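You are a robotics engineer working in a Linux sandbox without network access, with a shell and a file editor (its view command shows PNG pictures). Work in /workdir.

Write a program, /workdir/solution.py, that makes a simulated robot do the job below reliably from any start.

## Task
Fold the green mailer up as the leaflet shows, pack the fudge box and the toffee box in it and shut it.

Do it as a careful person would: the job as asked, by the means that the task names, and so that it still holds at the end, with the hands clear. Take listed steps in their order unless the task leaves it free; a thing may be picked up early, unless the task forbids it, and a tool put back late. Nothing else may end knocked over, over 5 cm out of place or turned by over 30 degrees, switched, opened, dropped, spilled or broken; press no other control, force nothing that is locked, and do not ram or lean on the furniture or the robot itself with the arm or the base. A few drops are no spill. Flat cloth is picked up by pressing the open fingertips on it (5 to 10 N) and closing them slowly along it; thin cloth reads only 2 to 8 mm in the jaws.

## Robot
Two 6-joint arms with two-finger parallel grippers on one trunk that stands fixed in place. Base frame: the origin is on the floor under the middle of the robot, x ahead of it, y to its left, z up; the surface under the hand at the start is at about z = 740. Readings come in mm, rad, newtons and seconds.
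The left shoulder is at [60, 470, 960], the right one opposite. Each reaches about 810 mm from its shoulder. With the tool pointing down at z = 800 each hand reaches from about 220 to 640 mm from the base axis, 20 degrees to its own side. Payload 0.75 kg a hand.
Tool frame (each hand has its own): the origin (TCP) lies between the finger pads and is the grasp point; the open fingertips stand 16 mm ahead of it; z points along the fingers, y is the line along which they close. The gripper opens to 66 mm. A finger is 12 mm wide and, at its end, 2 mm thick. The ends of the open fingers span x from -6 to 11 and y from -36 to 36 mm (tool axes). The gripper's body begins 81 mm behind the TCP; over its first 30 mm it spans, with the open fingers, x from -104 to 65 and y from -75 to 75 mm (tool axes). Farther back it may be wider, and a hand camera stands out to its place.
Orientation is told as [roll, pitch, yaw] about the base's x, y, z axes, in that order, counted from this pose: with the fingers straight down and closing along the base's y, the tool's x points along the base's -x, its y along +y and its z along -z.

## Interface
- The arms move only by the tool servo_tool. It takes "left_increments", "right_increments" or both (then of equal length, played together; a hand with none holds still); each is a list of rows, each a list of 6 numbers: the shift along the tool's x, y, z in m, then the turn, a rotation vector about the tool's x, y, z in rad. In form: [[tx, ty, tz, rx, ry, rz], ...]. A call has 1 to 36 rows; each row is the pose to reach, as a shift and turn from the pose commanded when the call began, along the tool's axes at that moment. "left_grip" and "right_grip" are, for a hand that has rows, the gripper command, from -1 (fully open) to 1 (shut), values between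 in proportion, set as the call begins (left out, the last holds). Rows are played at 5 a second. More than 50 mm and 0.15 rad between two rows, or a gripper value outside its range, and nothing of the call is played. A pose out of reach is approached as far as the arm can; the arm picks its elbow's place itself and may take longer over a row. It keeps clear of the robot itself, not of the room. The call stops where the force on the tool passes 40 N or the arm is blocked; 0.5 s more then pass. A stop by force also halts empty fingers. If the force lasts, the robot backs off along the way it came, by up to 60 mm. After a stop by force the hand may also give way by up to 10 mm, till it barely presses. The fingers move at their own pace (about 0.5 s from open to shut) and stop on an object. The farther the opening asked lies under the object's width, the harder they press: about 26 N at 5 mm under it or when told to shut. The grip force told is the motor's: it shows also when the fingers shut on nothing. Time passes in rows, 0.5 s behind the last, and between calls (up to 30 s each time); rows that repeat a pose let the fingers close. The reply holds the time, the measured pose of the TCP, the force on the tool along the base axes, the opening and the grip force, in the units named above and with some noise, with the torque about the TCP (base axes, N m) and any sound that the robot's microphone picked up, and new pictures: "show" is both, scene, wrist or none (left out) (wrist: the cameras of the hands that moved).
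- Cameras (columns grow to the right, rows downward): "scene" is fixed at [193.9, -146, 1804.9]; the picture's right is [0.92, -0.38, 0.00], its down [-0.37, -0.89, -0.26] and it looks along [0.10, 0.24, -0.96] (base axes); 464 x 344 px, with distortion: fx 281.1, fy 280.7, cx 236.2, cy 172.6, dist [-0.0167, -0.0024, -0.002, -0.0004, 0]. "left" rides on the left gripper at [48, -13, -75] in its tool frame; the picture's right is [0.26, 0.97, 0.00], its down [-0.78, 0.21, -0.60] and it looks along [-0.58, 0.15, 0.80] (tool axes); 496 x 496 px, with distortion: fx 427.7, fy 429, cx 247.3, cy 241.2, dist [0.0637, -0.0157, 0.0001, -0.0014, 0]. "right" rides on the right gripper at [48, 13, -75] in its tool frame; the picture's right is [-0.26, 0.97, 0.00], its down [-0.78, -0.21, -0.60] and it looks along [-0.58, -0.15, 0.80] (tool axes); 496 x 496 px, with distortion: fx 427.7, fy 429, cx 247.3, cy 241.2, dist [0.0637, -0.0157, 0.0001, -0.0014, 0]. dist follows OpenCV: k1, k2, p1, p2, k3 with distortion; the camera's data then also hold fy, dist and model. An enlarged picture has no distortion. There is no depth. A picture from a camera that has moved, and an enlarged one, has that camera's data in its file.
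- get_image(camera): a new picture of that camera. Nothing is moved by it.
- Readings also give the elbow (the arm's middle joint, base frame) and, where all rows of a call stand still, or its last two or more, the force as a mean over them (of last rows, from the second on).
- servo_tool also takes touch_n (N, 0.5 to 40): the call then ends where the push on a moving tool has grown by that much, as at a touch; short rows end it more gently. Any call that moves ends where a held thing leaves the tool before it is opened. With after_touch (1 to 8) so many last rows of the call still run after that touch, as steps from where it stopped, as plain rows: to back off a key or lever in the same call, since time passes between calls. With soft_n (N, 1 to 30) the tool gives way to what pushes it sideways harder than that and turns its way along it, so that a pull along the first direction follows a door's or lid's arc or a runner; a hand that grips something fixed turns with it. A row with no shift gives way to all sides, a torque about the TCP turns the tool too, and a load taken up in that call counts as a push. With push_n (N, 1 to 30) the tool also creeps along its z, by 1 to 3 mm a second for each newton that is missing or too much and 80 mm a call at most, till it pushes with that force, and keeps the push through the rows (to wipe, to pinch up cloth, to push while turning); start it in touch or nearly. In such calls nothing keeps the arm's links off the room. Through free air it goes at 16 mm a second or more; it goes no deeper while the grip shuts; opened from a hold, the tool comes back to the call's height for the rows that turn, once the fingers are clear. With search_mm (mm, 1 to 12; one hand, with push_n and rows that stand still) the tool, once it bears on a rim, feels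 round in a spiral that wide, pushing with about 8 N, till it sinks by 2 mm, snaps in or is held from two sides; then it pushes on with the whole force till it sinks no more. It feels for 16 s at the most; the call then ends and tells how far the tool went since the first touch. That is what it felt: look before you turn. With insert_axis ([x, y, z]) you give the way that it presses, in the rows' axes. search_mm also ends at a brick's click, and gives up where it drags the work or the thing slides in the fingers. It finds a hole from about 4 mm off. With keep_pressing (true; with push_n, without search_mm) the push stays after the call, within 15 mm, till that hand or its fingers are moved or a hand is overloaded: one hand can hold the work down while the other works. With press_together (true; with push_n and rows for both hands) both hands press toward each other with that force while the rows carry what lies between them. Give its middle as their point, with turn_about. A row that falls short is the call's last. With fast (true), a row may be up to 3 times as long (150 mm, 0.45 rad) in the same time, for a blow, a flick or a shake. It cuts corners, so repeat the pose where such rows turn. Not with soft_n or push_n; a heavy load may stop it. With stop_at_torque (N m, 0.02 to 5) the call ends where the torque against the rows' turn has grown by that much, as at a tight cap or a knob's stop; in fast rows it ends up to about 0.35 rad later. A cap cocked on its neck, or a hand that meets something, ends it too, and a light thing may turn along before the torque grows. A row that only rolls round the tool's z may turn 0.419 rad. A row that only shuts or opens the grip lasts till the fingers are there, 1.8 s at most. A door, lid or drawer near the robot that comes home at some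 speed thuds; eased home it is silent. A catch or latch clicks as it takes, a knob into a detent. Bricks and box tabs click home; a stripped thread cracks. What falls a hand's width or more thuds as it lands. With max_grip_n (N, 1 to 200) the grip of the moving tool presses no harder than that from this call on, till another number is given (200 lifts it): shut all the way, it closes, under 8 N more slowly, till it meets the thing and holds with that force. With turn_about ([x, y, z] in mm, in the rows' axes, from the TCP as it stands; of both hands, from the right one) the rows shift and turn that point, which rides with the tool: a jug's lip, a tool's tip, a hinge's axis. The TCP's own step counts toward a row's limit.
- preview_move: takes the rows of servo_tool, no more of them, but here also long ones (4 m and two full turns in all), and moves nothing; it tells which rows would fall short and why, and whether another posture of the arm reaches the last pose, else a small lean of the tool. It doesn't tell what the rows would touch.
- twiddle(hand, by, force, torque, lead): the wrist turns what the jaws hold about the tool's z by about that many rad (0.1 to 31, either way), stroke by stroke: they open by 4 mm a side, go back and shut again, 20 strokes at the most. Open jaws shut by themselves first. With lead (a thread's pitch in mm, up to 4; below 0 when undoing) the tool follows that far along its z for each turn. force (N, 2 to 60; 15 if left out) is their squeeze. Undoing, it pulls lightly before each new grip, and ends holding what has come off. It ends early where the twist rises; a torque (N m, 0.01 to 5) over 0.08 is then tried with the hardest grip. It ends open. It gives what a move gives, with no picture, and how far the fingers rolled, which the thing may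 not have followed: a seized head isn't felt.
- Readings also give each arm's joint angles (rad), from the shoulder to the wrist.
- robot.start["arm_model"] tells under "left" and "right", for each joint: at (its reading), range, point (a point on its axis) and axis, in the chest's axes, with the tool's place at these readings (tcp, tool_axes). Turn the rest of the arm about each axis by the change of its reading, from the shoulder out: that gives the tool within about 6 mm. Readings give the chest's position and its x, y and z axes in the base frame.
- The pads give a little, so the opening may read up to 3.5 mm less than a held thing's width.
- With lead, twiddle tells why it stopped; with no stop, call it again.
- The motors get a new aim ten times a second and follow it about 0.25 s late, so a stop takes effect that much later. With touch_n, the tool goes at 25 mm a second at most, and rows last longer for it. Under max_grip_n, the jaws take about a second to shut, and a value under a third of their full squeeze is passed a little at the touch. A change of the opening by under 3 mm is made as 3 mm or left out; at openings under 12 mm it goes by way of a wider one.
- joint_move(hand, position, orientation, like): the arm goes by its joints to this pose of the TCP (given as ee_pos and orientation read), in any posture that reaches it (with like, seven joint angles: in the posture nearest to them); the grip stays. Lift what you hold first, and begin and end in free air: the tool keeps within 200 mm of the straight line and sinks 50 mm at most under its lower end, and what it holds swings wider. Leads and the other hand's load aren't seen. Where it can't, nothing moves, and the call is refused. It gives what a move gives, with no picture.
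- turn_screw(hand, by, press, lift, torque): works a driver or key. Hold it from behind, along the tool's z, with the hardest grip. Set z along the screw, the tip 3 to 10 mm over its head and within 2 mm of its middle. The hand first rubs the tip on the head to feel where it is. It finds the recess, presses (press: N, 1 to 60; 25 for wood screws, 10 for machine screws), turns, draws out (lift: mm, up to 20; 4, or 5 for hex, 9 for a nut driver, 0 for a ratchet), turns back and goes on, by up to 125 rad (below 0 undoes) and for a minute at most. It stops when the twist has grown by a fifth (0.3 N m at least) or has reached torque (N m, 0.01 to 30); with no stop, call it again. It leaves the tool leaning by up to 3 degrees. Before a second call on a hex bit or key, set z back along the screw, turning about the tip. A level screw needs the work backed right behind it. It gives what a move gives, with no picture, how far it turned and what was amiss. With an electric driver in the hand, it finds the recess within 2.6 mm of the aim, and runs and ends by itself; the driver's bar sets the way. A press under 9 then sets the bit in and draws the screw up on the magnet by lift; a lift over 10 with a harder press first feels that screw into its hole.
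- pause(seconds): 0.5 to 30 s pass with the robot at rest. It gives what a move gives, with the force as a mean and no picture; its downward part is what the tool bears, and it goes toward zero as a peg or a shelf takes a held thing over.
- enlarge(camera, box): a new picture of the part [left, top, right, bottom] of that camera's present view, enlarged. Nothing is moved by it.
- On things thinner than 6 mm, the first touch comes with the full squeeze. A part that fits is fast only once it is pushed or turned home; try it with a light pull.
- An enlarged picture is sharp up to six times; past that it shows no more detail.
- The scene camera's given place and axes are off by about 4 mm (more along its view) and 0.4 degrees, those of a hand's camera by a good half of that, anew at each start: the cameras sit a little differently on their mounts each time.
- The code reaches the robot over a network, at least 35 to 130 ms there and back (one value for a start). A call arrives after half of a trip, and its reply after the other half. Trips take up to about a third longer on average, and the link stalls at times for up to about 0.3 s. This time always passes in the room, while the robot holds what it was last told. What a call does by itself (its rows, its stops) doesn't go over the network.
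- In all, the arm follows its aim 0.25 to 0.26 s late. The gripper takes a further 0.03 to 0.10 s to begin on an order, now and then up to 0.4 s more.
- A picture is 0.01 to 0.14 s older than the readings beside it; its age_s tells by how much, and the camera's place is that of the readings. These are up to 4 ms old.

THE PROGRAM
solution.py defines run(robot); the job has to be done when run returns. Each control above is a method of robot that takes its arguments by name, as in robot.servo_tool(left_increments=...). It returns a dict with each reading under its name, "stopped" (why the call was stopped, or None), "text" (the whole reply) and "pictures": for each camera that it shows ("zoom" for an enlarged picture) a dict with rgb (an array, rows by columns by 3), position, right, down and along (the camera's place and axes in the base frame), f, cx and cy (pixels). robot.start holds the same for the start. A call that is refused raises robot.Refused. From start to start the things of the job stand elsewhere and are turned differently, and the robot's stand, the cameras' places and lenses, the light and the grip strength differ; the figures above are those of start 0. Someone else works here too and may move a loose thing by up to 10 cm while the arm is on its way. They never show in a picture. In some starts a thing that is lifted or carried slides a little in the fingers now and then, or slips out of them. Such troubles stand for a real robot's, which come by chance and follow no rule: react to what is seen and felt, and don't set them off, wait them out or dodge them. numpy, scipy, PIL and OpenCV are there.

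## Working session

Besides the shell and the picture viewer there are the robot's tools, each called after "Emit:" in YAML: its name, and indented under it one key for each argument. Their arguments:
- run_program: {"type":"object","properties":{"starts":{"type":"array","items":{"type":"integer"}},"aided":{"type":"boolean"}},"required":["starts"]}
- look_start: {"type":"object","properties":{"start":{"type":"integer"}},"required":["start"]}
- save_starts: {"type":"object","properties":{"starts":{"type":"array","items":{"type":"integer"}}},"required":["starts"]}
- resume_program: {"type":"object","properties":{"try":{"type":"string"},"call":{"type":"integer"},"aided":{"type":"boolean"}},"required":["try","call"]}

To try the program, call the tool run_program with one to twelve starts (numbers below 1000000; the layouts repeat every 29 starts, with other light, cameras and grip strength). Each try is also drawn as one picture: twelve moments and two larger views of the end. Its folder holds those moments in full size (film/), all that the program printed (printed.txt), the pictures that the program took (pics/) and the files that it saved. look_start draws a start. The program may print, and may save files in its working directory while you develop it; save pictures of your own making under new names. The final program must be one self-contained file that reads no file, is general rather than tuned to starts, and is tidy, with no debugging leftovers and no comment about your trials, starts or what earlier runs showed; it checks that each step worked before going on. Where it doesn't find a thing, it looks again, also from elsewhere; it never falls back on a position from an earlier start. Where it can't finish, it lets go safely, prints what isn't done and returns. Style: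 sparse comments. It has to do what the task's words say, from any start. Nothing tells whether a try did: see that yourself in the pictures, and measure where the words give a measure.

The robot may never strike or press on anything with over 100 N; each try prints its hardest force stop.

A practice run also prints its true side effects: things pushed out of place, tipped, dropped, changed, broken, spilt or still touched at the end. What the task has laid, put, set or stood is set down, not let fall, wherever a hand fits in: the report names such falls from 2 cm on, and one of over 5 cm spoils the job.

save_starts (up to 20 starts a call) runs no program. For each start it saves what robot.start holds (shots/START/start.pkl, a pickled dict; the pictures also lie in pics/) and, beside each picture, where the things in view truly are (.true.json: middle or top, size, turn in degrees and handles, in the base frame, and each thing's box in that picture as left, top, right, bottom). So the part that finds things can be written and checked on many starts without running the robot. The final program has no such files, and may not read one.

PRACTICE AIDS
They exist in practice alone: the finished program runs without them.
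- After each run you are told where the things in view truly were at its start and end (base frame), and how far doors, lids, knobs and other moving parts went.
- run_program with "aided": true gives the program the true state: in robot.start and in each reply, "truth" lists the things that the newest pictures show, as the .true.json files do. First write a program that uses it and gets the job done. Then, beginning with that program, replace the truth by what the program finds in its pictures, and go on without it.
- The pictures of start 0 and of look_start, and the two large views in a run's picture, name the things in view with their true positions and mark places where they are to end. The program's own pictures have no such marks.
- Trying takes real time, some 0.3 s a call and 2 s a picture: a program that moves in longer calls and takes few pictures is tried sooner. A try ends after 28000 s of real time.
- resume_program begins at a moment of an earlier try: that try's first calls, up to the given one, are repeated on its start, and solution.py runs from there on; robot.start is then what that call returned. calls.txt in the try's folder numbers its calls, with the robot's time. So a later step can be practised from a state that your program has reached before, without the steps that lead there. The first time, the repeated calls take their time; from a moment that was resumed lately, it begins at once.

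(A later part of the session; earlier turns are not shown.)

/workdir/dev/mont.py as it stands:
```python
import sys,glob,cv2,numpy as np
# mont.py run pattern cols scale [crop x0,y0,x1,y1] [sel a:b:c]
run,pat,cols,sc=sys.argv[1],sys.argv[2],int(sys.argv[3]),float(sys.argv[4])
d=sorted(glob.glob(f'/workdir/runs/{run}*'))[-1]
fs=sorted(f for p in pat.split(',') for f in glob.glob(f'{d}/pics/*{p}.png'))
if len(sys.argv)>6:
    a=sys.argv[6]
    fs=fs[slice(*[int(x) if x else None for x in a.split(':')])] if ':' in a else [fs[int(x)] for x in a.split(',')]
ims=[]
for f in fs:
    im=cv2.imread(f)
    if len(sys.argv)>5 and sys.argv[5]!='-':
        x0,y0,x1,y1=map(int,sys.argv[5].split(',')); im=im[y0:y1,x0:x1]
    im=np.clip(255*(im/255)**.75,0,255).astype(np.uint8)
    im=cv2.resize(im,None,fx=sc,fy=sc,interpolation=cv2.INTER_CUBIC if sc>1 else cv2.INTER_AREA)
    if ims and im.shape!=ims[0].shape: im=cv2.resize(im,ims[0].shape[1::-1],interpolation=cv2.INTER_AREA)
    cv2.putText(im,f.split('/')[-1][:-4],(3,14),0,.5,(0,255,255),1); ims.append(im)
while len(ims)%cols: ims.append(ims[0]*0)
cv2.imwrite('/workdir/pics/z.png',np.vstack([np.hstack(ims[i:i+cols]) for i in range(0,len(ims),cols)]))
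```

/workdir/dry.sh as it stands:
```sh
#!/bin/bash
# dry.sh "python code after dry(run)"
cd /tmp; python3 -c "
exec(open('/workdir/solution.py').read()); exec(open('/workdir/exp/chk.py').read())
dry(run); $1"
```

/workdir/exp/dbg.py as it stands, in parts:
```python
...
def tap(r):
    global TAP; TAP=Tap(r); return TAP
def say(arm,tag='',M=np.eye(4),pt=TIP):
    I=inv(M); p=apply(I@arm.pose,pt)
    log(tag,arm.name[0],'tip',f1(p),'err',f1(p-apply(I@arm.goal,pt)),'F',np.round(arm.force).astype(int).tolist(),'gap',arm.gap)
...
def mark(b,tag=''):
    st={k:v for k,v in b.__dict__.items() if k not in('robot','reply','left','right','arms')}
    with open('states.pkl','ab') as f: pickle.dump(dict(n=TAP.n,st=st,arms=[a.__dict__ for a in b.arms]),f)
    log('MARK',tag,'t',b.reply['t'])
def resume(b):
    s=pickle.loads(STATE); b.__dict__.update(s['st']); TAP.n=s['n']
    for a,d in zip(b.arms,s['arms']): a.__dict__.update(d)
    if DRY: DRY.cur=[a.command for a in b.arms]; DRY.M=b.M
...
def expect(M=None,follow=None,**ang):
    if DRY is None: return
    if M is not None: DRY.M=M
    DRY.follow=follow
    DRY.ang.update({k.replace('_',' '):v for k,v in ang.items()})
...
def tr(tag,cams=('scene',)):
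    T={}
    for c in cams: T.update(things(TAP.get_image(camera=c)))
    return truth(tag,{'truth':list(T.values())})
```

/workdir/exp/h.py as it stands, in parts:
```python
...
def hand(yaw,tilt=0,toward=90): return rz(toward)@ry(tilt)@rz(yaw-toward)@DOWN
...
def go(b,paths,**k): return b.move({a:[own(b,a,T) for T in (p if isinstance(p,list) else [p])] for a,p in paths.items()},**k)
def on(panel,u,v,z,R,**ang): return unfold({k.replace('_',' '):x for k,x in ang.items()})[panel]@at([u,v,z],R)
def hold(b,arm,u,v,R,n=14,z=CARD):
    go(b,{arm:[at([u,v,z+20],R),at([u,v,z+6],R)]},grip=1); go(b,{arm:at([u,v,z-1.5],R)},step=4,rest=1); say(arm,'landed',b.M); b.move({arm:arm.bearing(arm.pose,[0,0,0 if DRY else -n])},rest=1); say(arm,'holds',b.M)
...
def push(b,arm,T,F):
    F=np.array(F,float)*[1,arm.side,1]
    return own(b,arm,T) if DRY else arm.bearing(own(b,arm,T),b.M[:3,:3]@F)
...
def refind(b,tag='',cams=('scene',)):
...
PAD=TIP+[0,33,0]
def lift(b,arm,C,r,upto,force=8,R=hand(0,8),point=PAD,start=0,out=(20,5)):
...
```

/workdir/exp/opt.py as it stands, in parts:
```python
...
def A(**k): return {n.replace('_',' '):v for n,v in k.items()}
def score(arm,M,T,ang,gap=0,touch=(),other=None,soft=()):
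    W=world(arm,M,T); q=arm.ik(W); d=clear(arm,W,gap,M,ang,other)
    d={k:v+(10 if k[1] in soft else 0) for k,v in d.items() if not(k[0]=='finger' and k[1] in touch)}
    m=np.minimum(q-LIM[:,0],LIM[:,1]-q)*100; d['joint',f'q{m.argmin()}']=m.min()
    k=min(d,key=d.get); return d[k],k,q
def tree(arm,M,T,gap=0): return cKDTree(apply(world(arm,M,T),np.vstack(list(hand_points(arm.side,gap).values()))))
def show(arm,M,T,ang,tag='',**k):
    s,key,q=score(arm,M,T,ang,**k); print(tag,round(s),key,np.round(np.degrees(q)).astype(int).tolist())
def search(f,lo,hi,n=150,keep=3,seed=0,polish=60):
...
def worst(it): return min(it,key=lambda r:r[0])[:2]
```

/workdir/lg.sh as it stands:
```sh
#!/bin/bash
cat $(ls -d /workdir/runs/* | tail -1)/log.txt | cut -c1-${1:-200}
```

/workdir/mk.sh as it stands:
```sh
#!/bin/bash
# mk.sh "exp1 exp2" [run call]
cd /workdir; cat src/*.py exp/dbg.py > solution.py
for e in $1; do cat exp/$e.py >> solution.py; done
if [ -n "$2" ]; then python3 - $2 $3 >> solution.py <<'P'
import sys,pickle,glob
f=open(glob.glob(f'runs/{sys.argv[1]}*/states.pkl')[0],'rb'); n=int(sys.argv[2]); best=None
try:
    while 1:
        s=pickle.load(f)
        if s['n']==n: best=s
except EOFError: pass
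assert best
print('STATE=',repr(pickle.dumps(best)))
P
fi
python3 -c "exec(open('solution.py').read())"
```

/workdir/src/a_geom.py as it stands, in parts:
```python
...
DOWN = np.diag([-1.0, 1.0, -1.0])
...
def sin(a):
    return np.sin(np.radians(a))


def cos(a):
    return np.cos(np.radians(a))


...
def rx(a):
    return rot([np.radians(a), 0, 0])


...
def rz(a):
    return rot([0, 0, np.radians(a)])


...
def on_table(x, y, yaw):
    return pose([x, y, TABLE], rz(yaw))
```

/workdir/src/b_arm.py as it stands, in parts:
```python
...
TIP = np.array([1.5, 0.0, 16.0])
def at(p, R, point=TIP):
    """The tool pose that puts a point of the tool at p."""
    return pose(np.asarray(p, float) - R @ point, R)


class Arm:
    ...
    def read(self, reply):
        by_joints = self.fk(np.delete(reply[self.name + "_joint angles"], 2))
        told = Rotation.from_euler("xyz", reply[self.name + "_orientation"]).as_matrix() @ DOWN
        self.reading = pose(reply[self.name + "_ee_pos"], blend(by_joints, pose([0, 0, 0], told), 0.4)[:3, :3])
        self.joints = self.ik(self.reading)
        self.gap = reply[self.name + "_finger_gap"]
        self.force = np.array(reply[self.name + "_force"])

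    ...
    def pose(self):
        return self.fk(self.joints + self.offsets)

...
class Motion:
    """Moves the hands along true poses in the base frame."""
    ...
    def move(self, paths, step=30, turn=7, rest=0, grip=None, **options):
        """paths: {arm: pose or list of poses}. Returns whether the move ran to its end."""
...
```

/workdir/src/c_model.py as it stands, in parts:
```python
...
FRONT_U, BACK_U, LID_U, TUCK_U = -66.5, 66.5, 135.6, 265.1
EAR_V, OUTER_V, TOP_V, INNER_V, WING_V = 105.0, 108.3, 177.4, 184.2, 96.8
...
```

Emit:
resume_program:
  try: "025_start16"
  call: 28
  aided: true

```text
start 16: the program ran to its end; ended at 98 s after 34 calls; force stops 0; side effects: none; picture: runs/026_start16/film.png
truly, at the start (base frame, mm): green mailer middle [292.0, -4.0, 741.0], turned -86.0 degrees; fudge box middle [381.0, 320.0, 751.0], turned -11.0 degrees; green mailer inside top [296.0, -3.0, 743.0], turned -86.0 degrees; toffee box middle [325.0, -384.0, 750.0], turned -127.0 degrees; green mailer left outer wall middle [283.0, 139.0, 741.0], turned to 0.0 degrees (shut 90.0, open 0.0); green mailer left back ear middle [383.0, 137.0, 741.0], turned to 0.0 degrees (shut 90.0, open 0.0); green mailer left wall top middle [280.0, 177.0, 741.0], turned to 0.0 degrees (shut 90.0, open 0.0); green mailer left inner wall middle [278.0, 214.0, 741.0], turned to 0.0 degrees (shut 90.0, open 0.0); green mailer left front ear middle [184.0, 125.0, 741.0], turned to -0.0 degrees (shut 90.0, open 0.0); green mailer back wall middle [392.0, 3.0, 741.0], turned to -0.0 degrees (shut 90.0, open 0.0); green mailer left lid wing middle [485.0, 131.0, 741.0], turned to 0.0 degrees (shut 90.0, open 0.0); green mailer right wall top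 middle [303.0, -184.0, 741.0], turned to 0.0 degrees (shut 90.0, open 0.0); green mailer right outer wall middle [300.0, -146.0, 741.0], turned to 0.0 degrees (shut 90.0, open 0.0); green mailer right inner wall middle [305.0, -221.0, 741.0], turned to 0.0 degrees (shut 90.0, open 0.0); green mailer right back ear middle [399.0, -132.0, 741.0], turned to 0.0 degrees (shut 90.0, open 0.0); green mailer right front ear middle [200.0, -145.0, 741.0], turned to -0.0 degrees (shut 90.0, open 0.0)
truly, at the end (base frame, mm): green mailer middle [392.0, 7.0, 741.0], turned -88.0 degrees; fudge box middle [381.0, 320.0, 751.0], turned -11.0 degrees; green mailer inside top [396.0, 7.0, 743.0], turned -88.0 degrees; toffee box middle [325.0, -384.0, 750.0], turned -127.0 degrees; green mailer left lid wing middle [467.0, 132.0, 876.0], turned to 10.4 degrees (shut 90.0, open 0.0); green mailer right inner wall middle [400.0, -211.0, 742.0], turned to -0.0 degrees (shut 90.0, open 0.0); green mailer right wall top middle [398.0, -174.0, 742.0], turned to 0.0 degrees (shut 90.0, open 0.0); green mailer right front ear middle [297.0, -132.0, 742.0], turned to 0.4 degrees (shut 90.0, open 0.0); green mailer left back ear middle [460.0, 144.0, 774.0], turned to -1.2 degrees (shut 90.0, open 0.0); green mailer right outer wall middle [397.0, -136.0, 742.0], turned to 0.4 degrees (shut 90.0, open 0.0); green mailer left wall top middle [386.0, 187.0, 742.0], turned to -0.0 degrees (shut 90.0, open 0.0); green mailer left inner wall middle [385.0, 225.0, 742.0], turned to -0.0 degrees (shut 90.0, open 0.0); green mailer lid middle [475.0, 9.0, 874.0], turned to 2.4 degrees (shut 90.0, open 0.0); green mailer left outer wall middle [388.0, 150.0, 742.0], turned to 0.0 degrees (shut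 90.0, open 0.0); green mailer right back ear middle [469.0, -126.0, 774.0], turned to -1.2 degrees (shut 90.0, open 0.0); green mailer tuck flap middle [485.0, 10.0, 970.0], turned to 0.0 degrees (shut 90.0, open 0.0)
truly, parts that move: green mailer left outer wall turns from 90 (shut) to 0 (open) degrees: 0 at the start, 0 to 0 on the way, 0 at the end; green mailer left back ear turns from 90 (shut) to 0 (open) degrees: 0 at the start, -14.4 to 0 on the way, -1.2 at the end; green mailer left wall top turns from 90 (shut) to 0 (open) degrees: 0 at the start, 0 to 0 on the way, -0 at the end; green mailer left inner wall turns from 90 (shut) to 0 (open) degrees: 0 at the start, 0 to 0 on the way, -0 at the end; green mailer left front ear turns from 90 (shut) to 0 (open) degrees: -0 at the start, -0 to -0 on the way, 0 at the end; green mailer back wall turns from 90 (shut) to 0 (open) degrees: -0 at the start, -0 to 116.3 on the way, 81.9 at the end; green mailer left lid wing turns from 90 (shut) to 0 (open) degrees: 0 at the start, -0.8 to 67.8 on the way, 10.4 at the end; green mailer right wall top turns from 90 (shut) to 0 (open) degrees: 0 at the start, 0 to 0 on the way, 0 at the end
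```

```bash
cd /workdir && ./lg.sh 150
```

```text
#31 landed r tip [-48.9, -76.0, 1.8] err [1.1, -1.0, 0.7] F [1, -1, 8] gap 0.0
#32 holds r tip [-48.7, -76.1, 1.7] err [3.9, 6.5, 9.9] F [2, 1, 20] gap 0.0
#37  l tip [213.1, 117.1, 22.0] err [-1.5, -2.9, -0.9] F [-8, 4, 6] gap 39.9
#38  l tip [213.5, 117.3, 22.6] err [-1.2, -2.8, -0.3] F [-3, 0, 0] gap 1.8
#40 gripped ([292.0, -4.0, 742.0], 3.0, 0) F 0 B 3 lid -2 tk 0 |L fe - be 0 w 0,-,- wg 39 |R fe 0 be 0 w 0,0,0 wg -
#41  l tip [134.0, 127.9, 134.6] err [4.7, 1.1, -1.3] F [10, 0, -8] gap 1.8
#42 b65 ([289.0, -2.0, 744.0], 4.0, 2) F 2 B 54 lid 8 tk 0 |L fe - be 0 w 0,-,- wg 0 |R fe 0 be 0 w 1,0,0 wg -
#42    M [289.5, -2.2] 3.9
#43  l tip [128.4, 128.9, 132.3] err [-0.9, 2.1, -3.6] F [-11, 4, 2] gap 1.8
#43  r tip [-51.2, -74.9, 3.7] err [2.9, 6.7, 12.5] F [-9, -11, 20] gap 0.0
#44 dragged ([404.0, 1.0, 743.0], 1.0, 1) F 1 B 57 lid 7 tk 0 |L fe - be 0 w 0,-,- wg 0 |R fe 0 be 0 w 0,0,0 wg -
#44    M [404.0, 1.2] 1.5
#44 MARK  t 66.2
#45  l tip [56.8, 128.2, 148.2] err [3.3, 1.4, -1.1] F [10, -3, -6] gap 1.8
#46 b=95 ([402.0, 3.0, 742.0], 3.0, 1) F 1 B 89 lid 6 tk 0 |L fe - be 0 w 0,-,- wg -1 |R fe 0 be 0 w 0,0,0 wg -
#47  l tip [-9.7, 127.2, 128.6] err [2.5, 0.4, 1.3] F [5, -3, 3] gap 1.8
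#48 b=122 ([401.0, 4.0, 742.0], 4.0, 0) F 1 B 116 lid 6 tk - |L fe - be 0 w 0,0,0 wg -1 |R fe 0 be 0 w 0,0,- wg 0
#51 free ([399.0, 4.0, 741.0], 3.0, 0) F - B - lid 6 tk 0 |L fe 0 be 0 w 0,0,0 wg -1 |R fe 0 be - w 0,0,0 wg 0
#51    M [399.0, 4.0] 3.2
#51 MARK  t 73.4
#52  l tip [-41.0, 126.7, 105.1] err [1.1, -0.1, 2.6] F [4, -2, 3] gap 1.8
#53 b=137 ([394.0, 7.0, 741.0], 4.0, 0) F - B - lid 6 tk 0 |L fe 0 be 0 w 0,0,0 wg 0 |R fe 0 be - w 0,0,0 wg 0
#54  l tip [-60.9, 125.2, 78.9] err [3.7, -1.6, 7.8] F [5, -1, 7] gap 1.9
#55 b=152 ([394.0, 5.0, 741.0], 4.0, 0) F - B - lid 16 tk 0 |L fe 0 be -3 w 0,0,0 wg 2 |R fe 0 be - w 0,0,0 wg 0
#57 held ([393.0, 5.0, 741.0], 4.0, 0) F - B - lid 11 tk 0 |L fe 0 be -14 w 0,0,0 wg 2 |R fe 0 be - w 0,0,0 wg 0
#58  l tip [78.3, 125.1, 148.2] err [-1.1, -1.7, -1.1] F [-8, 1, 3] gap 1.8
#59 b=85 ([392.0, 6.0, 742.0], 2.0, 0) F - B 83 lid 2 tk 0 |L fe - be -1 w 0,0,0 wg 1 |R fe 0 be - w 0,0,0 wg -
#62 released ([392.0, 7.0, 741.0], 2.0, 0) F - B - lid 2 tk 0 |L fe - be -1 w 0,0,0 wg 10 |R fe 0 be -1 w 0,0,0 wg -
#62    M [392.5, 6.5] 1.8
#62 MARK  t 97.4
```

```bash
cd /workdir && cat > exp/x10.py <<'P'
def run(robot):
    b=Motion(tap(robot)); L,R=b.arms; resume(b)
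    def W(bb,r=30,e=0):
        return on('left wing',215,WING_V+r,1.3,rz(-18)@rx(-90)@rz(180)@DOWN,back=bb,left_wing=e)
    now=65
    for T in (0,5,25,60,120):
        go(b,{L:[W(x) for x in np.linspace(now,115,8)]},step=30); tr('out')
        for _ in range(int(np.ceil(T/30))): TAP.pause(seconds=min(T,30))
        tr('held')
        go(b,{L:[W(x) for x in np.linspace(110,now,8)]},step=30)
        go(b,{L:W(now)},grip=-1,rest=2); go(b,{L:W(now)@pose([0,0,-45])}); X=refind(b,f'rest after {T}',('scene','left'))
        now=X['back wall']['now']+X['lid']['now']/2
        go(b,{L:[W(now)@pose([0,0,-45]),W(now)]}); go(b,{L:W(now)},grip=1,rest=4)
P
./mk.sh "h x10" 026 44
```

```text
(no output)
```

Emit:
resume_program:
  try: "026_start16"
  call: 16
  aided: true

```text
start 16: the program ran to its end; ended at 315 s after 58 calls; force stops 0; side effects: xmas box lid is still touched; picture: runs/027_start16/film.png
truly, at the start (base frame, mm): green mailer middle [292.0, -4.0, 741.0], turned -86.0 degrees; fudge box middle [381.0, 320.0, 751.0], turned -11.0 degrees; green mailer inside top [296.0, -3.0, 743.0], turned -86.0 degrees; toffee box middle [325.0, -384.0, 750.0], turned -127.0 degrees; green mailer left outer wall middle [283.0, 139.0, 741.0], turned to 0.0 degrees (shut 90.0, open 0.0); green mailer left back ear middle [383.0, 137.0, 741.0], turned to 0.0 degrees (shut 90.0, open 0.0); green mailer left wall top middle [280.0, 177.0, 741.0], turned to 0.0 degrees (shut 90.0, open 0.0); green mailer left inner wall middle [278.0, 214.0, 741.0], turned to 0.0 degrees (shut 90.0, open 0.0); green mailer left front ear middle [184.0, 125.0, 741.0], turned to -0.0 degrees (shut 90.0, open 0.0); green mailer back wall middle [392.0, 3.0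, 741.0], turned to -0.0 degrees (shut 90.0, open 0.0); green mailer left lid wing middle [485.0, 131.0, 741.0], turned to 0.0 degrees (shut 90.0, open 0.0); green mailer right wall top middle [303.0, -184.0, 741.0], turned to 0.0 degrees (shut 90.0, open 0.0); green mailer right outer wall middle [300.0, -146.0, 741.0], turned to 0.0 degrees (shut 90.0, open 0.0); green mailer right inner wall middle [305.0, -221.0, 741.0], turned to 0.0 degrees (shut 90.0, open 0.0); green mailer right back ear middle [399.0, -132.0, 741.0], turned to 0.0 degrees (shut 90.0, open 0.0); green mailer right front ear middle [200.0, -145.0, 741.0], turned to -0.0 degrees (shut 90.0, open 0.0)
truly, at the end (base frame, mm): green mailer middle [294.0, -5.0, 742.0], turned -88.0 degrees; fudge box middle [381.0, 320.0, 751.0], turned -11.0 degrees; green mailer inside top [298.0, -5.0, 743.0], turned -88.0 degrees; toffee box middle [325.0, -384.0, 750.0], turned -127.0 degrees; green mailer right lid wing middle [500.0, -121.0, 742.0], turned to 0.2 degrees (shut 90.0, open 0.0); green mailer lid middle [494.0, 2.0, 741.0], turned to 0.0 degrees (shut 90.0, open 0.0); green mailer left lid wing middle [491.0, 125.0, 746.0], turned to 9.2 degrees (shut 90.0, open 0.0); green mailer tuck flap middle [590.0, 6.0, 742.0], turned to 0.1 degrees (shut 90.0, open 0.0); green mailer back wall middle [395.0, -1.0, 742.0], turned to -0.0 degrees (shut 90.0, open 0.0); green mailer right back ear middle [399.0, -136.0, 742.0], turned to 0.1 degrees (shut 90.0, open 0.0); green mailer left back ear middle [389.0, 134.0, 742.0], turned to 0.1 degrees (shut 90.0, open 0.0); green mailer right outer wall middle [299.0, -148.0, 742.0], turned to 0.0 degrees (shut 90.0, open 0.0); green mailer right wall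 top middle [301.0, -186.0, 742.0], turned to -0.0 degrees (shut 90.0, open 0.0); mailer leaflet middle [776.0, 75.0, 873.0], turned -70.0 degrees; green mailer right inner wall middle [302.0, -223.0, 742.0], turned to -0.0 degrees (shut 90.0, open 0.0); green mailer left outer wall middle [289.0, 138.0, 742.0], turned to -0.0 degrees (shut 90.0, open 0.0)
truly, parts that move: green mailer left outer wall turns from 90 (shut) to 0 (open) degrees: 0 at the start, 0 to 0 on the way, -0 at the end; green mailer left back ear turns from 90 (shut) to 0 (open) degrees: 0 at the start, 0 to 0.1 on the way, 0.1 at the end; green mailer left wall top turns from 90 (shut) to 0 (open) degrees: 0 at the start, 0 to 0 on the way, 0 at the end; green mailer left inner wall turns from 90 (shut) to 0 (open) degrees: 0 at the start, 0 to 0 on the way, 0 at the end; green mailer left front ear turns from 90 (shut) to 0 (open) degrees: -0 at the start, -0 to -0 on the way, -0 at the end; green mailer back wall turns from 90 (shut) to 0 (open) degrees: -0 at the start, -0.1 to -0 on the way, -0 at the end; green mailer left lid wing turns from 90 (shut) to 0 (open) degrees: 0 at the start, 0 to 22.7 on the way, 9.2 at the end; green mailer right wall top turns from 90 (shut) to 0 (open) degrees: 0 at the start, 0 to 0 on the way, -0 at the end
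```

```bash
cd /workdir && ./lg.sh 90; head -3 runs/026*/calls.txt | cut -c1-150; tail -2 runs/026*/calls.txt | cut -c1-150; head -3 runs/025*/calls.txt | cut -c1-150;  tail -2 runs/025*/calls.txt | cut -c1-150
```

```text
#46 out ([294.0, -5.0, 742.0], 2.0, 0) F - B 0 lid 0 tk 0 |L fe - be 0 w -,0,0 wg 9 |R fe 
#47 held ([294.0, -5.0, 742.0], 2.0, 0) F - B 0 lid 0 tk 0 |L fe - be 0 w -,0,0 wg 9 |R fe
#52 rest after 0 ([294.0, -5.0, 742.0], 2.0, 0) F - B 0 lid 0 tk 0 |L fe - be 0 w 0,0,0 wg
#52    M [294.2, -5.1] 2.2
#53 >> left hand out of reach, approached as far as the arm can: row 5 (row 5: joint 2 at 
#54 >> left hand out of reach, approached as far as the arm can: row 1 (row 1: joint 2 at 
#55 >> left hand out of reach, approached as far as the arm can: row 19 (row 19: joint 2 a
#56 out ([294.0, -5.0, 742.0], 2.0, 0) F - B 0 lid 0 tk 0 |L fe - be 0 w 0,-,- wg 9 |R fe 
#58 held ([294.0, -5.0, 742.0], 2.0, 0) F - B 0 lid 0 tk 0 |L fe - be 0 w 0,-,- wg 9 |R fe
#59 >> left hand out of reach, approached as far as the arm can: row 20 (row 20: joint 2 a
#60 >> left hand out of reach, approached as far as the arm can: row 1 (row 1: joint 2 at 
#63 rest after 5 ([294.0, -5.0, 742.0], 2.0, 0) F - B 0 lid 0 tk 0 |L fe - be 0 w 0,-,- wg
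#63    M [294.2, -5.1] 2.2
#64 >> left hand out of reach, approached as far as the arm can: row 1 (row 1: the arm is 
#65 >> left hand out of reach, approached as far as the arm can: row 1 (row 1: the arm is 
#66 >> left hand out of reach, approached as far as the arm can: row 21 (row 21: joint 2 a
#67 out ([294.0, -5.0, 742.0], 2.0, 0) F - B 0 lid 0 tk 0 |L fe - be 0 w 0,-,- wg 9 |R fe 
#69 held ([294.0, -5.0, 742.0], 2.0, 0) F - B 0 lid 0 tk 0 |L fe - be 0 w 0,-,- wg 9 |R fe
#70 >> left hand out of reach, approached as far as the arm can: row 22 (row 22: the arm i
#71 >> left hand out of reach, approached as far as the arm can: row 1 (row 1: the arm is 
#72 >> left hand out of reach, approached as far as the arm can: row 1 (row 1: the arm is 
#74 rest after 25 ([294.0, -5.0, 742.0], 2.0, 0) F - B 0 lid 0 tk 0 |L fe - be 0 w 0,-,- w
#74    M [294.2, -5.1] 2.2
#75 >> left hand out of reach, approached as far as the arm can: row 1 (row 1: the arm is 
#76 >> left hand out of reach, approached as far as the arm can: row 1 (row 1: the arm is 
#77 >> left hand out of reach, approached as far as the arm can: row 22 (row 22: joint 2 a
#78 out ([294.0, -5.0, 742.0], 2.0, 0) F - B 0 lid 0 tk 0 |L fe - be 0 w 0,-,- wg 9 |R fe 
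#81 held ([294.0, -5.0, 742.0], 2.0, 0) F - B 0 lid 0 tk 0 |L fe - be 0 w 0,-,- wg 9 |R fe
#84 >> left hand out of reach, approached as far as the arm can: row 1 (row 1: the arm is 
#86 rest after 60 ([294.0, -5.0, 742.0], 2.0, 0) F - B 0 lid 0 tk 0 |L fe - be 0 w 0,-,- w
#86    M [294.2, -5.1] 2.2
#90 out ([294.0, -5.0, 742.0], 2.0, 0) F - B 0 lid 0 tk 0 |L fe - be 0 w 0,-,- wg 9 |R fe 
#95 held ([294.0, -5.0, 742.0], 2.0, 0) F - B 0 lid 0 tk 0 |L fe - be 0 w 0,-,- wg 9 |R fe
#100 rest after 120 ([294.0, -5.0, 742.0], 2.0, 0) F - B 0 lid 0 tk 0 |L fe - be 0 w 0,-,-
#100    M [293.8, -5.1] 2.2
1 2.0 s servo_tool
2 4.2 s servo_tool
3 6.8 s servo_tool
61 97.4 s servo_tool
62 97.5 s get_image
1 2.0 s servo_tool
2 4.2 s servo_tool
3 6.8 s servo_tool
52 63.2 s servo_tool
53 63.2 s get_image
```

Emit:
resume_program:
  try: "026_start16"
  call: 44
  aided: true

```text
start 16: the program ran to its end; ended at 347 s after 58 calls; force stops 0; side effects: xmas box is still touched; xmas box left dust is still touched; picture: runs/028_start16/film.png
truly, at the start (base frame, mm): green mailer middle [292.0, -4.0, 741.0], turned -86.0 degrees; fudge box middle [381.0, 320.0, 751.0], turned -11.0 degrees; green mailer inside top [296.0, -3.0, 743.0], turned -86.0 degrees; toffee box middle [325.0, -384.0, 750.0], turned -127.0 degrees; green mailer left outer wall middle [283.0, 139.0, 741.0], turned to 0.0 degrees (shut 90.0, open 0.0); green mailer left back ear middle [383.0, 137.0, 741.0], turned to 0.0 degrees (shut 90.0, open 0.0); green mailer left wall top middle [280.0, 177.0, 741.0], turned to 0.0 degrees (shut 90.0, open 0.0); green mailer left inner wall middle [278.0, 214.0, 741.0], turned to 0.0 degrees (shut 90.0, open 0.0); green mailer left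 front ear middle [184.0, 125.0, 741.0], turned to -0.0 degrees (shut 90.0, open 0.0); green mailer back wall middle [392.0, 3.0, 741.0], turned to -0.0 degrees (shut 90.0, open 0.0); green mailer left lid wing middle [485.0, 131.0, 741.0], turned to 0.0 degrees (shut 90.0, open 0.0); green mailer right wall top middle [303.0, -184.0, 741.0], turned to 0.0 degrees (shut 90.0, open 0.0); green mailer right outer wall middle [300.0, -146.0, 741.0], turned to 0.0 degrees (shut 90.0, open 0.0); green mailer right inner wall middle [305.0, -221.0, 741.0], turned to 0.0 degrees (shut 90.0, open 0.0); green mailer right back ear middle [399.0, -132.0, 741.0], turned to 0.0 degrees (shut 90.0, open 0.0); green mailer right front ear middle [200.0, -145.0, 741.0], turned to -0.0 degrees (shut 90.0, open 0.0)
truly, at the end (base frame, mm): green mailer middle [407.0, 3.0, 742.0], turned -87.0 degrees; fudge box middle [381.0, 320.0, 751.0], turned -11.0 degrees; green mailer inside top [411.0, 3.0, 743.0], turned -87.0 degrees; toffee box middle [325.0, -384.0, 750.0], turned -127.0 degrees; green mailer left lid wing middle [557.0, 133.0, 843.0], turned to -0.0 degrees (shut 90.0, open 0.0); green mailer right front ear middle [314.0, -137.0, 743.0], turned to 0.6 degrees (shut 90.0, open 0.0); green mailer front wall middle [307.0, -2.0, 742.0], turned to 1.2 degrees (shut 90.0, open 0.0); green mailer right outer wall middle [414.0, -140.0, 742.0], turned to 0.4 degrees (shut 90.0, open 0.0); green mailer left back ear middle [489.0, 142.0, 767.0], turned to 0.0 degrees (shut 90.0, open 0.0); green mailer right wall top middle [416.0, -178.0, 742.0], turned to -0.0 degrees (shut 90.0, open 0.0); green mailer lid middle [562.0, 10.0, 842.0], turned to -0.0 degrees (shut 90.0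, open 0.0); green mailer right inner wall middle [417.0, -215.0, 742.0], turned to -0.0 degrees (shut 90.0, open 0.0); green mailer right back ear middle [502.0, -128.0, 767.0], turned to 0.0 degrees (shut 90.0, open 0.0); green mailer tuck flap middle [625.0, 13.0, 914.0], turned to -0.0 degrees (shut 90.0, open 0.0); green mailer back wall middle [496.0, 7.0, 768.0], turned to 48.8 degrees (shut 90.0, open 0.0); green mailer left outer wall middle [400.0, 146.0, 742.0], turned to 0.0 degrees (shut 90.0, open 0.0)
truly, parts that move: green mailer left outer wall turns from 90 (shut) to 0 (open) degrees: 0 at the start, 0 to 0.1 on the way, 0 at the end; green mailer left back ear turns from 90 (shut) to 0 (open) degrees: 0 at the start, 0 to 0 on the way, 0 at the end; green mailer left wall top turns from 90 (shut) to 0 (open) degrees: 0 at the start, 0 to 0 on the way, -0 at the end; green mailer left inner wall turns from 90 (shut) to 0 (open) degrees: 0 at the start, 0 to 0 on the way, -0 at the end; green mailer left front ear turns from 90 (shut) to 0 (open) degrees: -0 at the start, -0 to -0 on the way, -0 at the end; green mailer back wall turns from 90 (shut) to 0 (open) degrees: -0 at the start, -0 to 112.1 on the way, 48.8 at the end; green mailer left lid wing turns from 90 (shut) to 0 (open) degrees: 0 at the start, -2 to 39.3 on the way, -0 at the end; green mailer right wall top turns from 90 (shut) to 0 (open) degrees: 0 at the start, 0 to 0 on the way, -0 at the end
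```

```bash
cd /workdir; ./lg.sh 75 | grep -v ' M \['
```

```text
#46 out ([401.0, 4.0, 742.0], 4.0, 0) F 1 B 109 lid 6 tk - |L fe - be 0 w 0
#47 held ([401.0, 4.0, 742.0], 4.0, 0) F 1 B 109 lid 6 tk - |L fe - be 0 w 
#52 rest after 0 ([404.0, 3.0, 741.0], 2.0, 0) F 1 B 45 lid 1 tk 0 |L fe - 
#56 out ([403.0, 4.0, 742.0], 3.0, 0) F 1 B 110 lid 5 tk - |L fe - be 0 w 0
#58 held ([403.0, 4.0, 742.0], 3.0, 0) F 1 B 111 lid 5 tk - |L fe - be 0 w 
#63 rest after 5 ([406.0, 3.0, 741.0], 2.0, 0) F 1 B 48 lid -2 tk 0 |L fe 0
#67 out ([405.0, 4.0, 742.0], 3.0, 0) F 1 B 111 lid 4 tk - |L fe - be 0 w 0
#69 held ([403.0, 5.0, 742.0], 4.0, 1) F 1 B 110 lid 4 tk - |L fe - be 0 w 
#74 rest after 25 ([407.0, 3.0, 741.0], 2.0, 0) F 1 B 49 lid -2 tk 0 |L fe 
#78 out ([406.0, 4.0, 742.0], 3.0, 0) F 1 B 112 lid 4 tk - |L fe - be 0 w 0
#81 held ([404.0, 5.0, 742.0], 4.0, 1) F 1 B 110 lid 4 tk - |L fe - be 0 w 
#86 rest after 60 ([407.0, 3.0, 741.0], 3.0, 0) F 1 B 49 lid -1 tk 0 |L fe 
#90 out ([405.0, 4.0, 742.0], 4.0, 0) F 1 B 111 lid 4 tk - |L fe - be 0 w 0
#95 held ([403.0, 5.0, 743.0], 5.0, 1) F 1 B 108 lid 5 tk - |L fe - be 0 w 
#100 rest after 120 ([407.0, 3.0, 741.0], 3.0, 0) F 1 B 49 lid -1 tk 0 |L f
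```

```bash
cd /workdir; cat > /tmp/a.py <<'P'
exec(open('/workdir/exp/opt.py').read())
M=on_table(410,0,0)
def P(v,a,flip):
    r=69 if a<80 else 61; t=np.interp(a,[70,160],[8,22])
    return pose([FRONT_U,v,0],rz(90))@at([0,r*cos(a),r*sin(a)],hand(flip,t),TIP+[0,33*cos(flip),0])
for flip in (0,180):
  for a in (0,70,110,160): show(L,M,P(20,a,flip),A(back=83,front=a),f'{flip} {a}',gap=66,touch=('front','table'))
for v in (20,-20):
    TR={a:tree(L,M,P(v,a,0),66) for a in (0,90,130,160)}
    def f(x):
        T=at([x[0],x[1],3],hand(*x[2:]))
        s=worst(score(R,M,T,A(back=83,front=a),touch=('base','table','right outer'),other=TR[a],soft=('lid','right wing','tuck')) for a in TR)
        return (min(s[0],11)-x[1]*.05,s)
    print(v); search(f,[10,30,-180,0,40],[50,130,180,42,200],n=250,polish=120)
P
time python3 /tmp/a.py
```

```text
0 0 7 ('finger', 'base') [64, 45, 81, -9, 52, 160]
0 70 43 ('joint', 'q5') [60, 42, 72, -8, 63, 153]
0 110 41 ('joint', 'q5') [58, 45, 68, -14, 60, 154]
0 160 17 ('finger', 'back') [57, 50, 67, -23, 53, 160]
180 0 7 ('finger', 'base') [64, 45, 80, -9, 52, -20]
180 70 51 ('joint', 'q1') [60, 42, 71, -8, 63, -27]
180 110 46 ('joint', 'q1') [58, 45, 67, -14, 61, -26]
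180 160 17 ('finger', 'back') [57, 50, 66, -23, 54, -21]
20
[36, 67, 23, 31, 106] 6.6 (np.float64(10.0), ('big', 'right wing'))
[32, 52, 106, 18, 105] 7.4 (np.float64(10.0), ('rail', 'lid'))
[25, 80, 100, 5, 109] 6.0 (np.float64(10.0), ('rail', 'lid'))
-20
[25, 112, 108, 21, 94] 5.4 (np.float64(11.393798828125), ('finger', 'right front ear'))
[26, 114, -55, 20, 103] 4.3 (np.float64(10.0), ('big', 'lid'))
[28, 100, -2, 38, 89] 6.0 (np.float64(11.369087471107626), ('finger', 'right back ear'))
real	0m36.555s
user	0m36.464s
sys	0m0.128s
```

```bash
cd /workdir && cat > /tmp/a.py <<'P'
exec(open('/workdir/exp/opt.py').read())
M=on_table(410,0,0)
def P(v,a,flip):
    r=69 if a<80 else 61; t=np.interp(a,[70,160],[8,22])
    return pose([FRONT_U,v,0],rz(90))@at([0,r*cos(a),r*sin(a)],hand(flip,t),TIP+[0,33*cos(flip),0])
for v in (30,55):
    TR={a:tree(L,M,P(v,a,0),66) for a in (0,70,95,120,145,162)}
    def f(x):
        T=at([x[0],x[1],3],hand(*x[2:]))
        s=worst(score(R,M,T,A(back=77,front=a),touch=('base','table','right outer'),other=TR[a]) for a in TR)
        return (min(s[0],10)-x[1]*.1,s)
    print(v); search(f,[15,20,80,0,80],[45,100,220,35,200],n=200,polish=120)
P
time python3 /tmp/a.py
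```

```text
30
[39, 78, 213, 22, 116] 2.2 (np.float64(9.949191765670554), ('cam', 'right back ear'))
[26, 20, 197, 20, 104] -0.9 (np.float64(1.1414005606909359), ('rail', 'hand'))
[28, 20, 134, 10, 142] -0.8 (np.float64(1.1508043407459814), ('body', 'hand'))
55
[39, 79, 214, 15, 143] 2.1 (np.float64(10.0), ('finger', 'front'))
[37, 20, 152, 18, 137] -0.4 (np.float64(1.6345372821306734), ('rail', 'hand'))
[28, 20, 203, 5, 99] -1.1 (np.float64(0.8754927134498001), ('body', 'hand'))
real	0m54.900s
user	0m54.908s
sys	0m0.148s
```

```bash
cd /workdir && cat > exp/x11.py <<'P'
def run(robot):
    b=Motion(tap(robot)); L,R=b.arms; resume(b); expect(back=80)
    H=hand(-147,22,116)
    go(b,{L:[at([20,230,170],hand(120,40)),at([-60,150,110],hand(90,10)),at([-150,30,60],rz(90)@hand(0,8),PAD)],R:[at([-60,200,100],hand(-100,20,120)),at([20,110,80],H)]},grip=-1)
    hold(b,R,38,76,H,22)
    C=pose([FRONT_U,28,0],rz(90))
    lift(b,L,C,69,24); refind(b,'free',('scene','left')); mark(b)
    def Q(a,r,dz=-.5): return C@at([0,r*cos(a),r*sin(a)+dz],hand(0,np.interp(a,[70,160],[8,22])),PAD)
    go(b,{L:[Q(0,81,20),Q(0,78,7)]}); go(b,{L:[Q(0,75),Q(0,68.5)]},step=3)
    def A(a):
        f=np.interp(a,[0,60,90],[4,2,0]); g=np.interp(a,[30,90],[0,5])
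        T=Q(a,69,-8) if a<=90 else Q(a,61)
        return push(b,L,T,C[:3,:3]@[0,-f*cos(a)-g*sin(a),-f*sin(a)+g*cos(a)])
    for aa in ((12,18,24,31,38,46,54,62,70),(80,90,100),(110,120,130),(140,150,160)):
        expect(front=aa[-1]); b.move({L:[A(a) for a in aa]},step=8); say(L,'arc',b.M,PAD); tr('arc',('scene','left'))
    TAP.pause(seconds=15); tr('held',('scene','left'))
    expect(front=85)
    go(b,{L:[Q(a,61) for a in (150,135,120,105,90,75)]+[Q(70,90,10)]},step=15); refind(b,'free',('scene','left')); mark(b)
P
./mk.sh "h x11" 026 62 && ./dry.sh
```

```text
2 r.rail~lid:9 r.cam~Rwing:3
3 r.rail~lid:7 r.finger~table:-1 r.finger~base:0 r.cam~Rback ear:6 r.cam~Rwing:6
4 r.rail~lid:7 r.finger~table:-1 r.finger~base:0 r.cam~Rback ear:6 r.cam~Rwing:7
5 l.rail~plate:9
6 l.rail~plate:10 l.finger~table:-0 l.finger~front:1
7 l.finger~table:-0 l.finger~front:1
8 l.finger~front:1
14 l.rail~plate:10
15 l.rail~plate:10 l.finger~table:-0 l.finger~front:1
16 l.finger~front:1 l.cam~hand:8
19 l.finger~front:0
22 l.finger~front:0
25 l.finger~front:0
31 l.finger~front:0
time 27.599999999999998 calls 33
```

Emit:
resume_program:
  try: "026_start16"
  call: 62
  aided: true

```text
start 16: the program ran to its end; ended at 144 s after 33 calls; force stops 1, the hardest at 40 N; side effects: xmas box is still touched; picture: runs/029_start16/film.png
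truly, at the start (base frame, mm): green mailer middle [292.0, -4.0, 741.0], turned -86.0 degrees; fudge box middle [381.0, 320.0, 751.0], turned -11.0 degrees; green mailer inside top [296.0, -3.0, 743.0], turned -86.0 degrees; toffee box middle [325.0, -384.0, 750.0], turned -127.0 degrees; green mailer left outer wall middle [283.0, 139.0, 741.0], turned to 0.0 degrees (shut 90.0, open 0.0); green mailer left back ear middle [383.0, 137.0, 741.0], turned to 0.0 degrees (shut 90.0, open 0.0); green mailer left wall top middle [280.0, 177.0, 741.0], turned to 0.0 degrees (shut 90.0, open 0.0); green mailer left inner wall middle [278.0, 214.0, 741.0], turned to 0.0 degrees (shut 90.0, open 0.0); green mailer left front ear middle [184.0, 125.0, 741.0], turned to -0.0 degrees (shut 90.0, open 0.0); green mailer back wall middle [392.0, 3.0, 741.0], turned to -0.0 degrees (shut 90.0, open 0.0); green mailer left lid wing middle [485.0, 131.0, 741.0], turned to 0.0 degrees (shut 90.0, open 0.0); green mailer right wall top middle [303.0, -184.0, 741.0], turned to 0.0 degrees (shut 90.0, open 0.0); green mailer right outer wall middle [300.0, -146.0, 741.0], turned to 0.0 degrees (shut 90.0, open 0.0); green mailer right inner wall middle [305.0, -221.0, 741.0], turned to 0.0 degrees (shut 90.0, open 0.0); green mailer right back ear middle [399.0, -132.0, 741.0], turned to 0.0 degrees (shut 90.0, open 0.0); green mailer right front ear middle [200.0, -145.0, 741.0], turned to -0.0 degrees (shut 90.0, open 0.0)
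truly, at the end (base frame, mm): green mailer middle [401.0, 6.0, 742.0], turned -91.0 degrees; fudge box middle [381.0, 320.0, 751.0], turned -11.0 degrees; green mailer inside top [405.0, 6.0, 743.0], turned -91.0 degrees; toffee box middle [325.0, -384.0, 750.0], turned -127.0 degrees; green mailer right back ear middle [471.0, -131.0, 774.0], turned to -1.2 degrees (shut 90.0, open 0.0); green mailer right outer wall middle [398.0, -137.0, 742.0], turned to 0.1 degrees (shut 90.0, open 0.0); green mailer back wall middle [473.0, 4.0, 776.0], turned to 79.5 degrees (shut 90.0, open 0.0); green mailer right wall top middle [397.0, -175.0, 742.0], turned to -0.1 degrees (shut 90.0, open 0.0); green mailer front wall middle [300.0, 8.0, 742.0], turned to -0.0 degrees (shut 90.0, open 0.0); green mailer right lid wing middle [487.0, -119.0, 875.0], turned to 0.1 degrees (shut 90.0, open 0.0); green mailer right inner wall middle [396.0, -212.0, 742.0], turned to -0.0 degrees (shut 90.0, open 0.0); green mailer right front ear middle [298.0, -127.0, 742.0], turned to 0.2 degrees (shut 90.0, open 0.0); green mailer lid middle [489.0, 4.0, 874.0], turned to 2.0 degrees (shut 90.0, open 0.0); green mailer left front ear middle [304.0, 143.0, 742.0], turned to 0.0 degrees (shut 90.0, open 0.0); green mailer left outer wall middle [404.0, 149.0, 742.0], turned to -0.0 degrees (shut 90.0, open 0.0); green mailer left lid wing middle [487.0, 127.0, 875.0], turned to 10.5 degrees (shut 90.0, open 0.0)
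truly, parts that move: green mailer left outer wall turns from 90 (shut) to 0 (open) degrees: 0 at the start, 0 to 0 on the way, -0 at the end; green mailer left back ear turns from 90 (shut) to 0 (open) degrees: 0 at the start, -14.4 to 0 on the way, -1.1 at the end; green mailer left wall top turns from 90 (shut) to 0 (open) degrees: 0 at the start, 0 to 0 on the way, 0 at the end; green mailer left inner wall turns from 90 (shut) to 0 (open) degrees: 0 at the start, 0 to 0 on the way, -0 at the end; green mailer left front ear turns from 90 (shut) to 0 (open) degrees: -0 at the start, -0 to -0 on the way, 0 at the end; green mailer back wall turns from 90 (shut) to 0 (open) degrees: -0 at the start, -0 to 116.3 on the way, 79.5 at the end; green mailer left lid wing turns from 90 (shut) to 0 (open) degrees: 0 at the start, -0.8 to 10.5 on the way, 10.5 at the end; green mailer right wall top turns from 90 (shut) to 0 (open) degrees: 0 at the start, -0.1 to 0 on the way, -0.1 at the end
```

```bash
cd /workdir && ./lg.sh 150
```

```text
#65 landed r tip [38.0, -76.4, 2.6] err [-0.0, -0.4, 1.5] F [-2, -2, 6] gap 0.0
#66 holds r tip [38.3, -76.6, 2.3] err [17.4, 15.1, 31.4] F [10, 12, 23] gap 0.0
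#70 arc l tip [-127.3, 32.6, 20.6] err [-8.2, 0.4, -5.5] F [-4, -1, -8] gap 66.0
#72 arc ([396.0, 8.0, 744.0], 0.0, 2) F 13 B 82 lid 2 tk - |L fe 0 be - w 0,0,- wg - |R fe 0 be -1 w 0,0,0 wg 0
#73 >> stopped in row 3 (right hand): the force on the tool passed its limit at 40 N (the readings are from after the stop); the commanded pose is now
#75 free ([395.0, 5.0, 741.0], 0.0, 0) F 0 B 80 lid 2 tk - |L fe 0 be - w 0,0,- wg - |R fe 0 be -1 w 0,0,0 wg 0
#75    M [394.5, 5.0] -0.2
#75 MARK  t 112.7
#78 arc l tip [-83.3, 30.5, 54.1] err [0.2, 0.4, -3.7] F [-7, 10, 2] gap 65.5
#80 arc ([401.0, 6.0, 742.0], -1.0, 0) F 0 B 80 lid 2 tk - |L fe 0 be -1 w 0,-,- wg - |R fe 0 be -1 w 0,0,0 wg 0
#81 arc l tip [-45.5, 30.6, 57.2] err [1.6, -1.2, -3.0] F [-4, 5, 2] gap 65.5
#83 arc ([401.0, 6.0, 742.0], -1.0, 0) F 0 B 80 lid 2 tk - |L fe 0 be -1 w 0,-,- wg - |R fe 0 be -1 w 0,0,0 wg 0
#84 arc l tip [-20.1, 32.8, 40.5] err [1.7, -0.0, -2.8] F [-3, 4, 2] gap 65.5
#86 arc ([401.0, 6.0, 742.0], -1.0, 0) F 0 B 80 lid 2 tk - |L fe - be -1 w 0,-,- wg 10 |R fe 0 be -1 w 0,0,0 wg 0
#87 arc l tip [-7.9, 32.6, 10.0] err [0.8, 0.0, -4.2] F [0, 0, 3] gap 65.5
#89 arc ([401.0, 6.0, 742.0], -1.0, 0) F 0 B 80 lid 2 tk - |L fe - be -1 w 0,-,- wg 10 |R fe 0 be -1 w 0,0,0 wg 0
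#92 held ([401.0, 6.0, 742.0], -1.0, 0) F 0 B 80 lid 2 tk - |L fe 0 be -1 w 0,-,- wg - |R fe 0 be -1 w 0,0,0 wg 0
#95 free ([401.0, 6.0, 742.0], -1.0, 0) F 0 B 80 lid 2 tk - |L fe 0 be - w 0,-,- wg 10 |R fe 0 be -1 w 0,0,0 wg 0
#95    M [400.5, 5.5] -1.3
#95 MARK  t 143.4
```

```bash
cd /workdir && python3 dev/mont.py 029 left 3 0.8 - 0:3; grep '>>' runs/029*/log.txt; sed -n 66,76p runs/029*/calls.txt | cut -c1-400
```

```text
#73 >> stopped in row 3 (right hand): the force on the tool passed its limit at 40 N (the readings are from after the stop); the commanded pose is now the measured one
66 105.4 s servo_tool
67 106.5 s servo_tool
68 108.3 s servo_tool
69 109.7 s servo_tool
70 111.6 s servo_tool
71 111.7 s get_image
72 111.7 s get_image
73 112.7 s servo_tool
74 112.8 s get_image
75 112.8 s get_image
76 113.8 s servo_tool
```

View /workdir/pics/z.png

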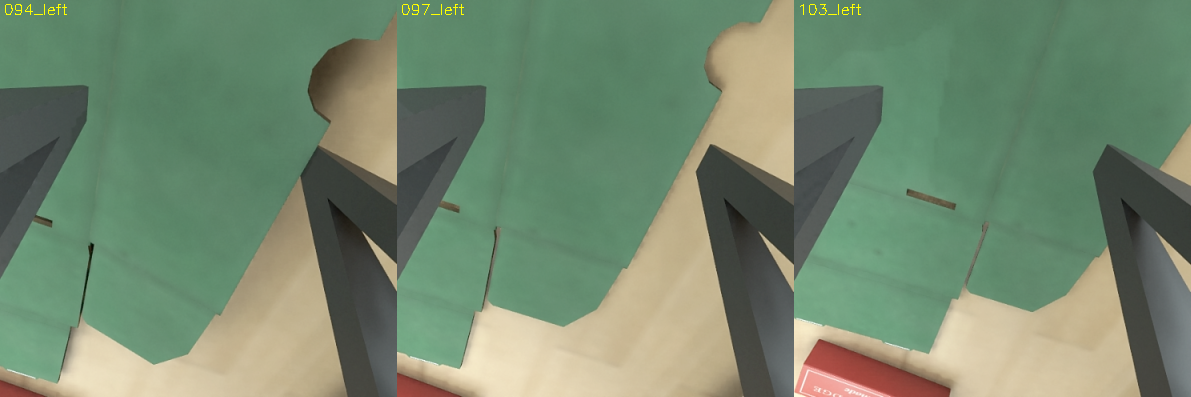

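```bash
cd /workdir; cat > /tmp/a.py <<'P'
exec(open('/workdir/exp/opt.py').read())
M=on_table(410,0,0)
def P(v,a,flip):
    r=69 if a<80 else 61; t=np.interp(a,[70,160],[8,22])
    return pose([FRONT_U,v,0],rz(90))@at([0,r*cos(a),r*sin(a)],hand(flip,t),TIP+[0,33*cos(flip),0])
for v in (28,):
    TR={a:tree(L,M,P(v,a,0),66) for a in (0,30,70,100)}
    def f(x):
        T=at([x[0],x[1],3],hand(*x[2:]))
        s=worst(score(R,M,T,A(back=82,front=a),touch=('base','table','right outer'),other=TR[a]) for a in TR)
        return (min(s[0],12)-x[1]*.1,s)
    print(v); search(f,[-35,10,-120,0,60],[-5,80,200,35,160],n=250,polish=100,keep=4)
P
time python3 /tmp/a.py
```

```text
28
[-14, 48, 194, 28, 68] 7.2 (np.float64(14.585237639298631), ('rail', 'right front ear'))
[-8, 10, 136, 18, 81] 0.9 (np.float64(1.8733477348124496), ('rail', 'hand'))
[-13, 10, 152, 2, 133] -0.1 (np.float64(0.8920066549024134), ('body', 'hand'))
[-6, 24, 87, 22, 103] 6.3 (np.float64(8.694889861265898), ('rail', 'front'))
real	0m24.519s
user	0m24.431s
sys	0m0.164s
```

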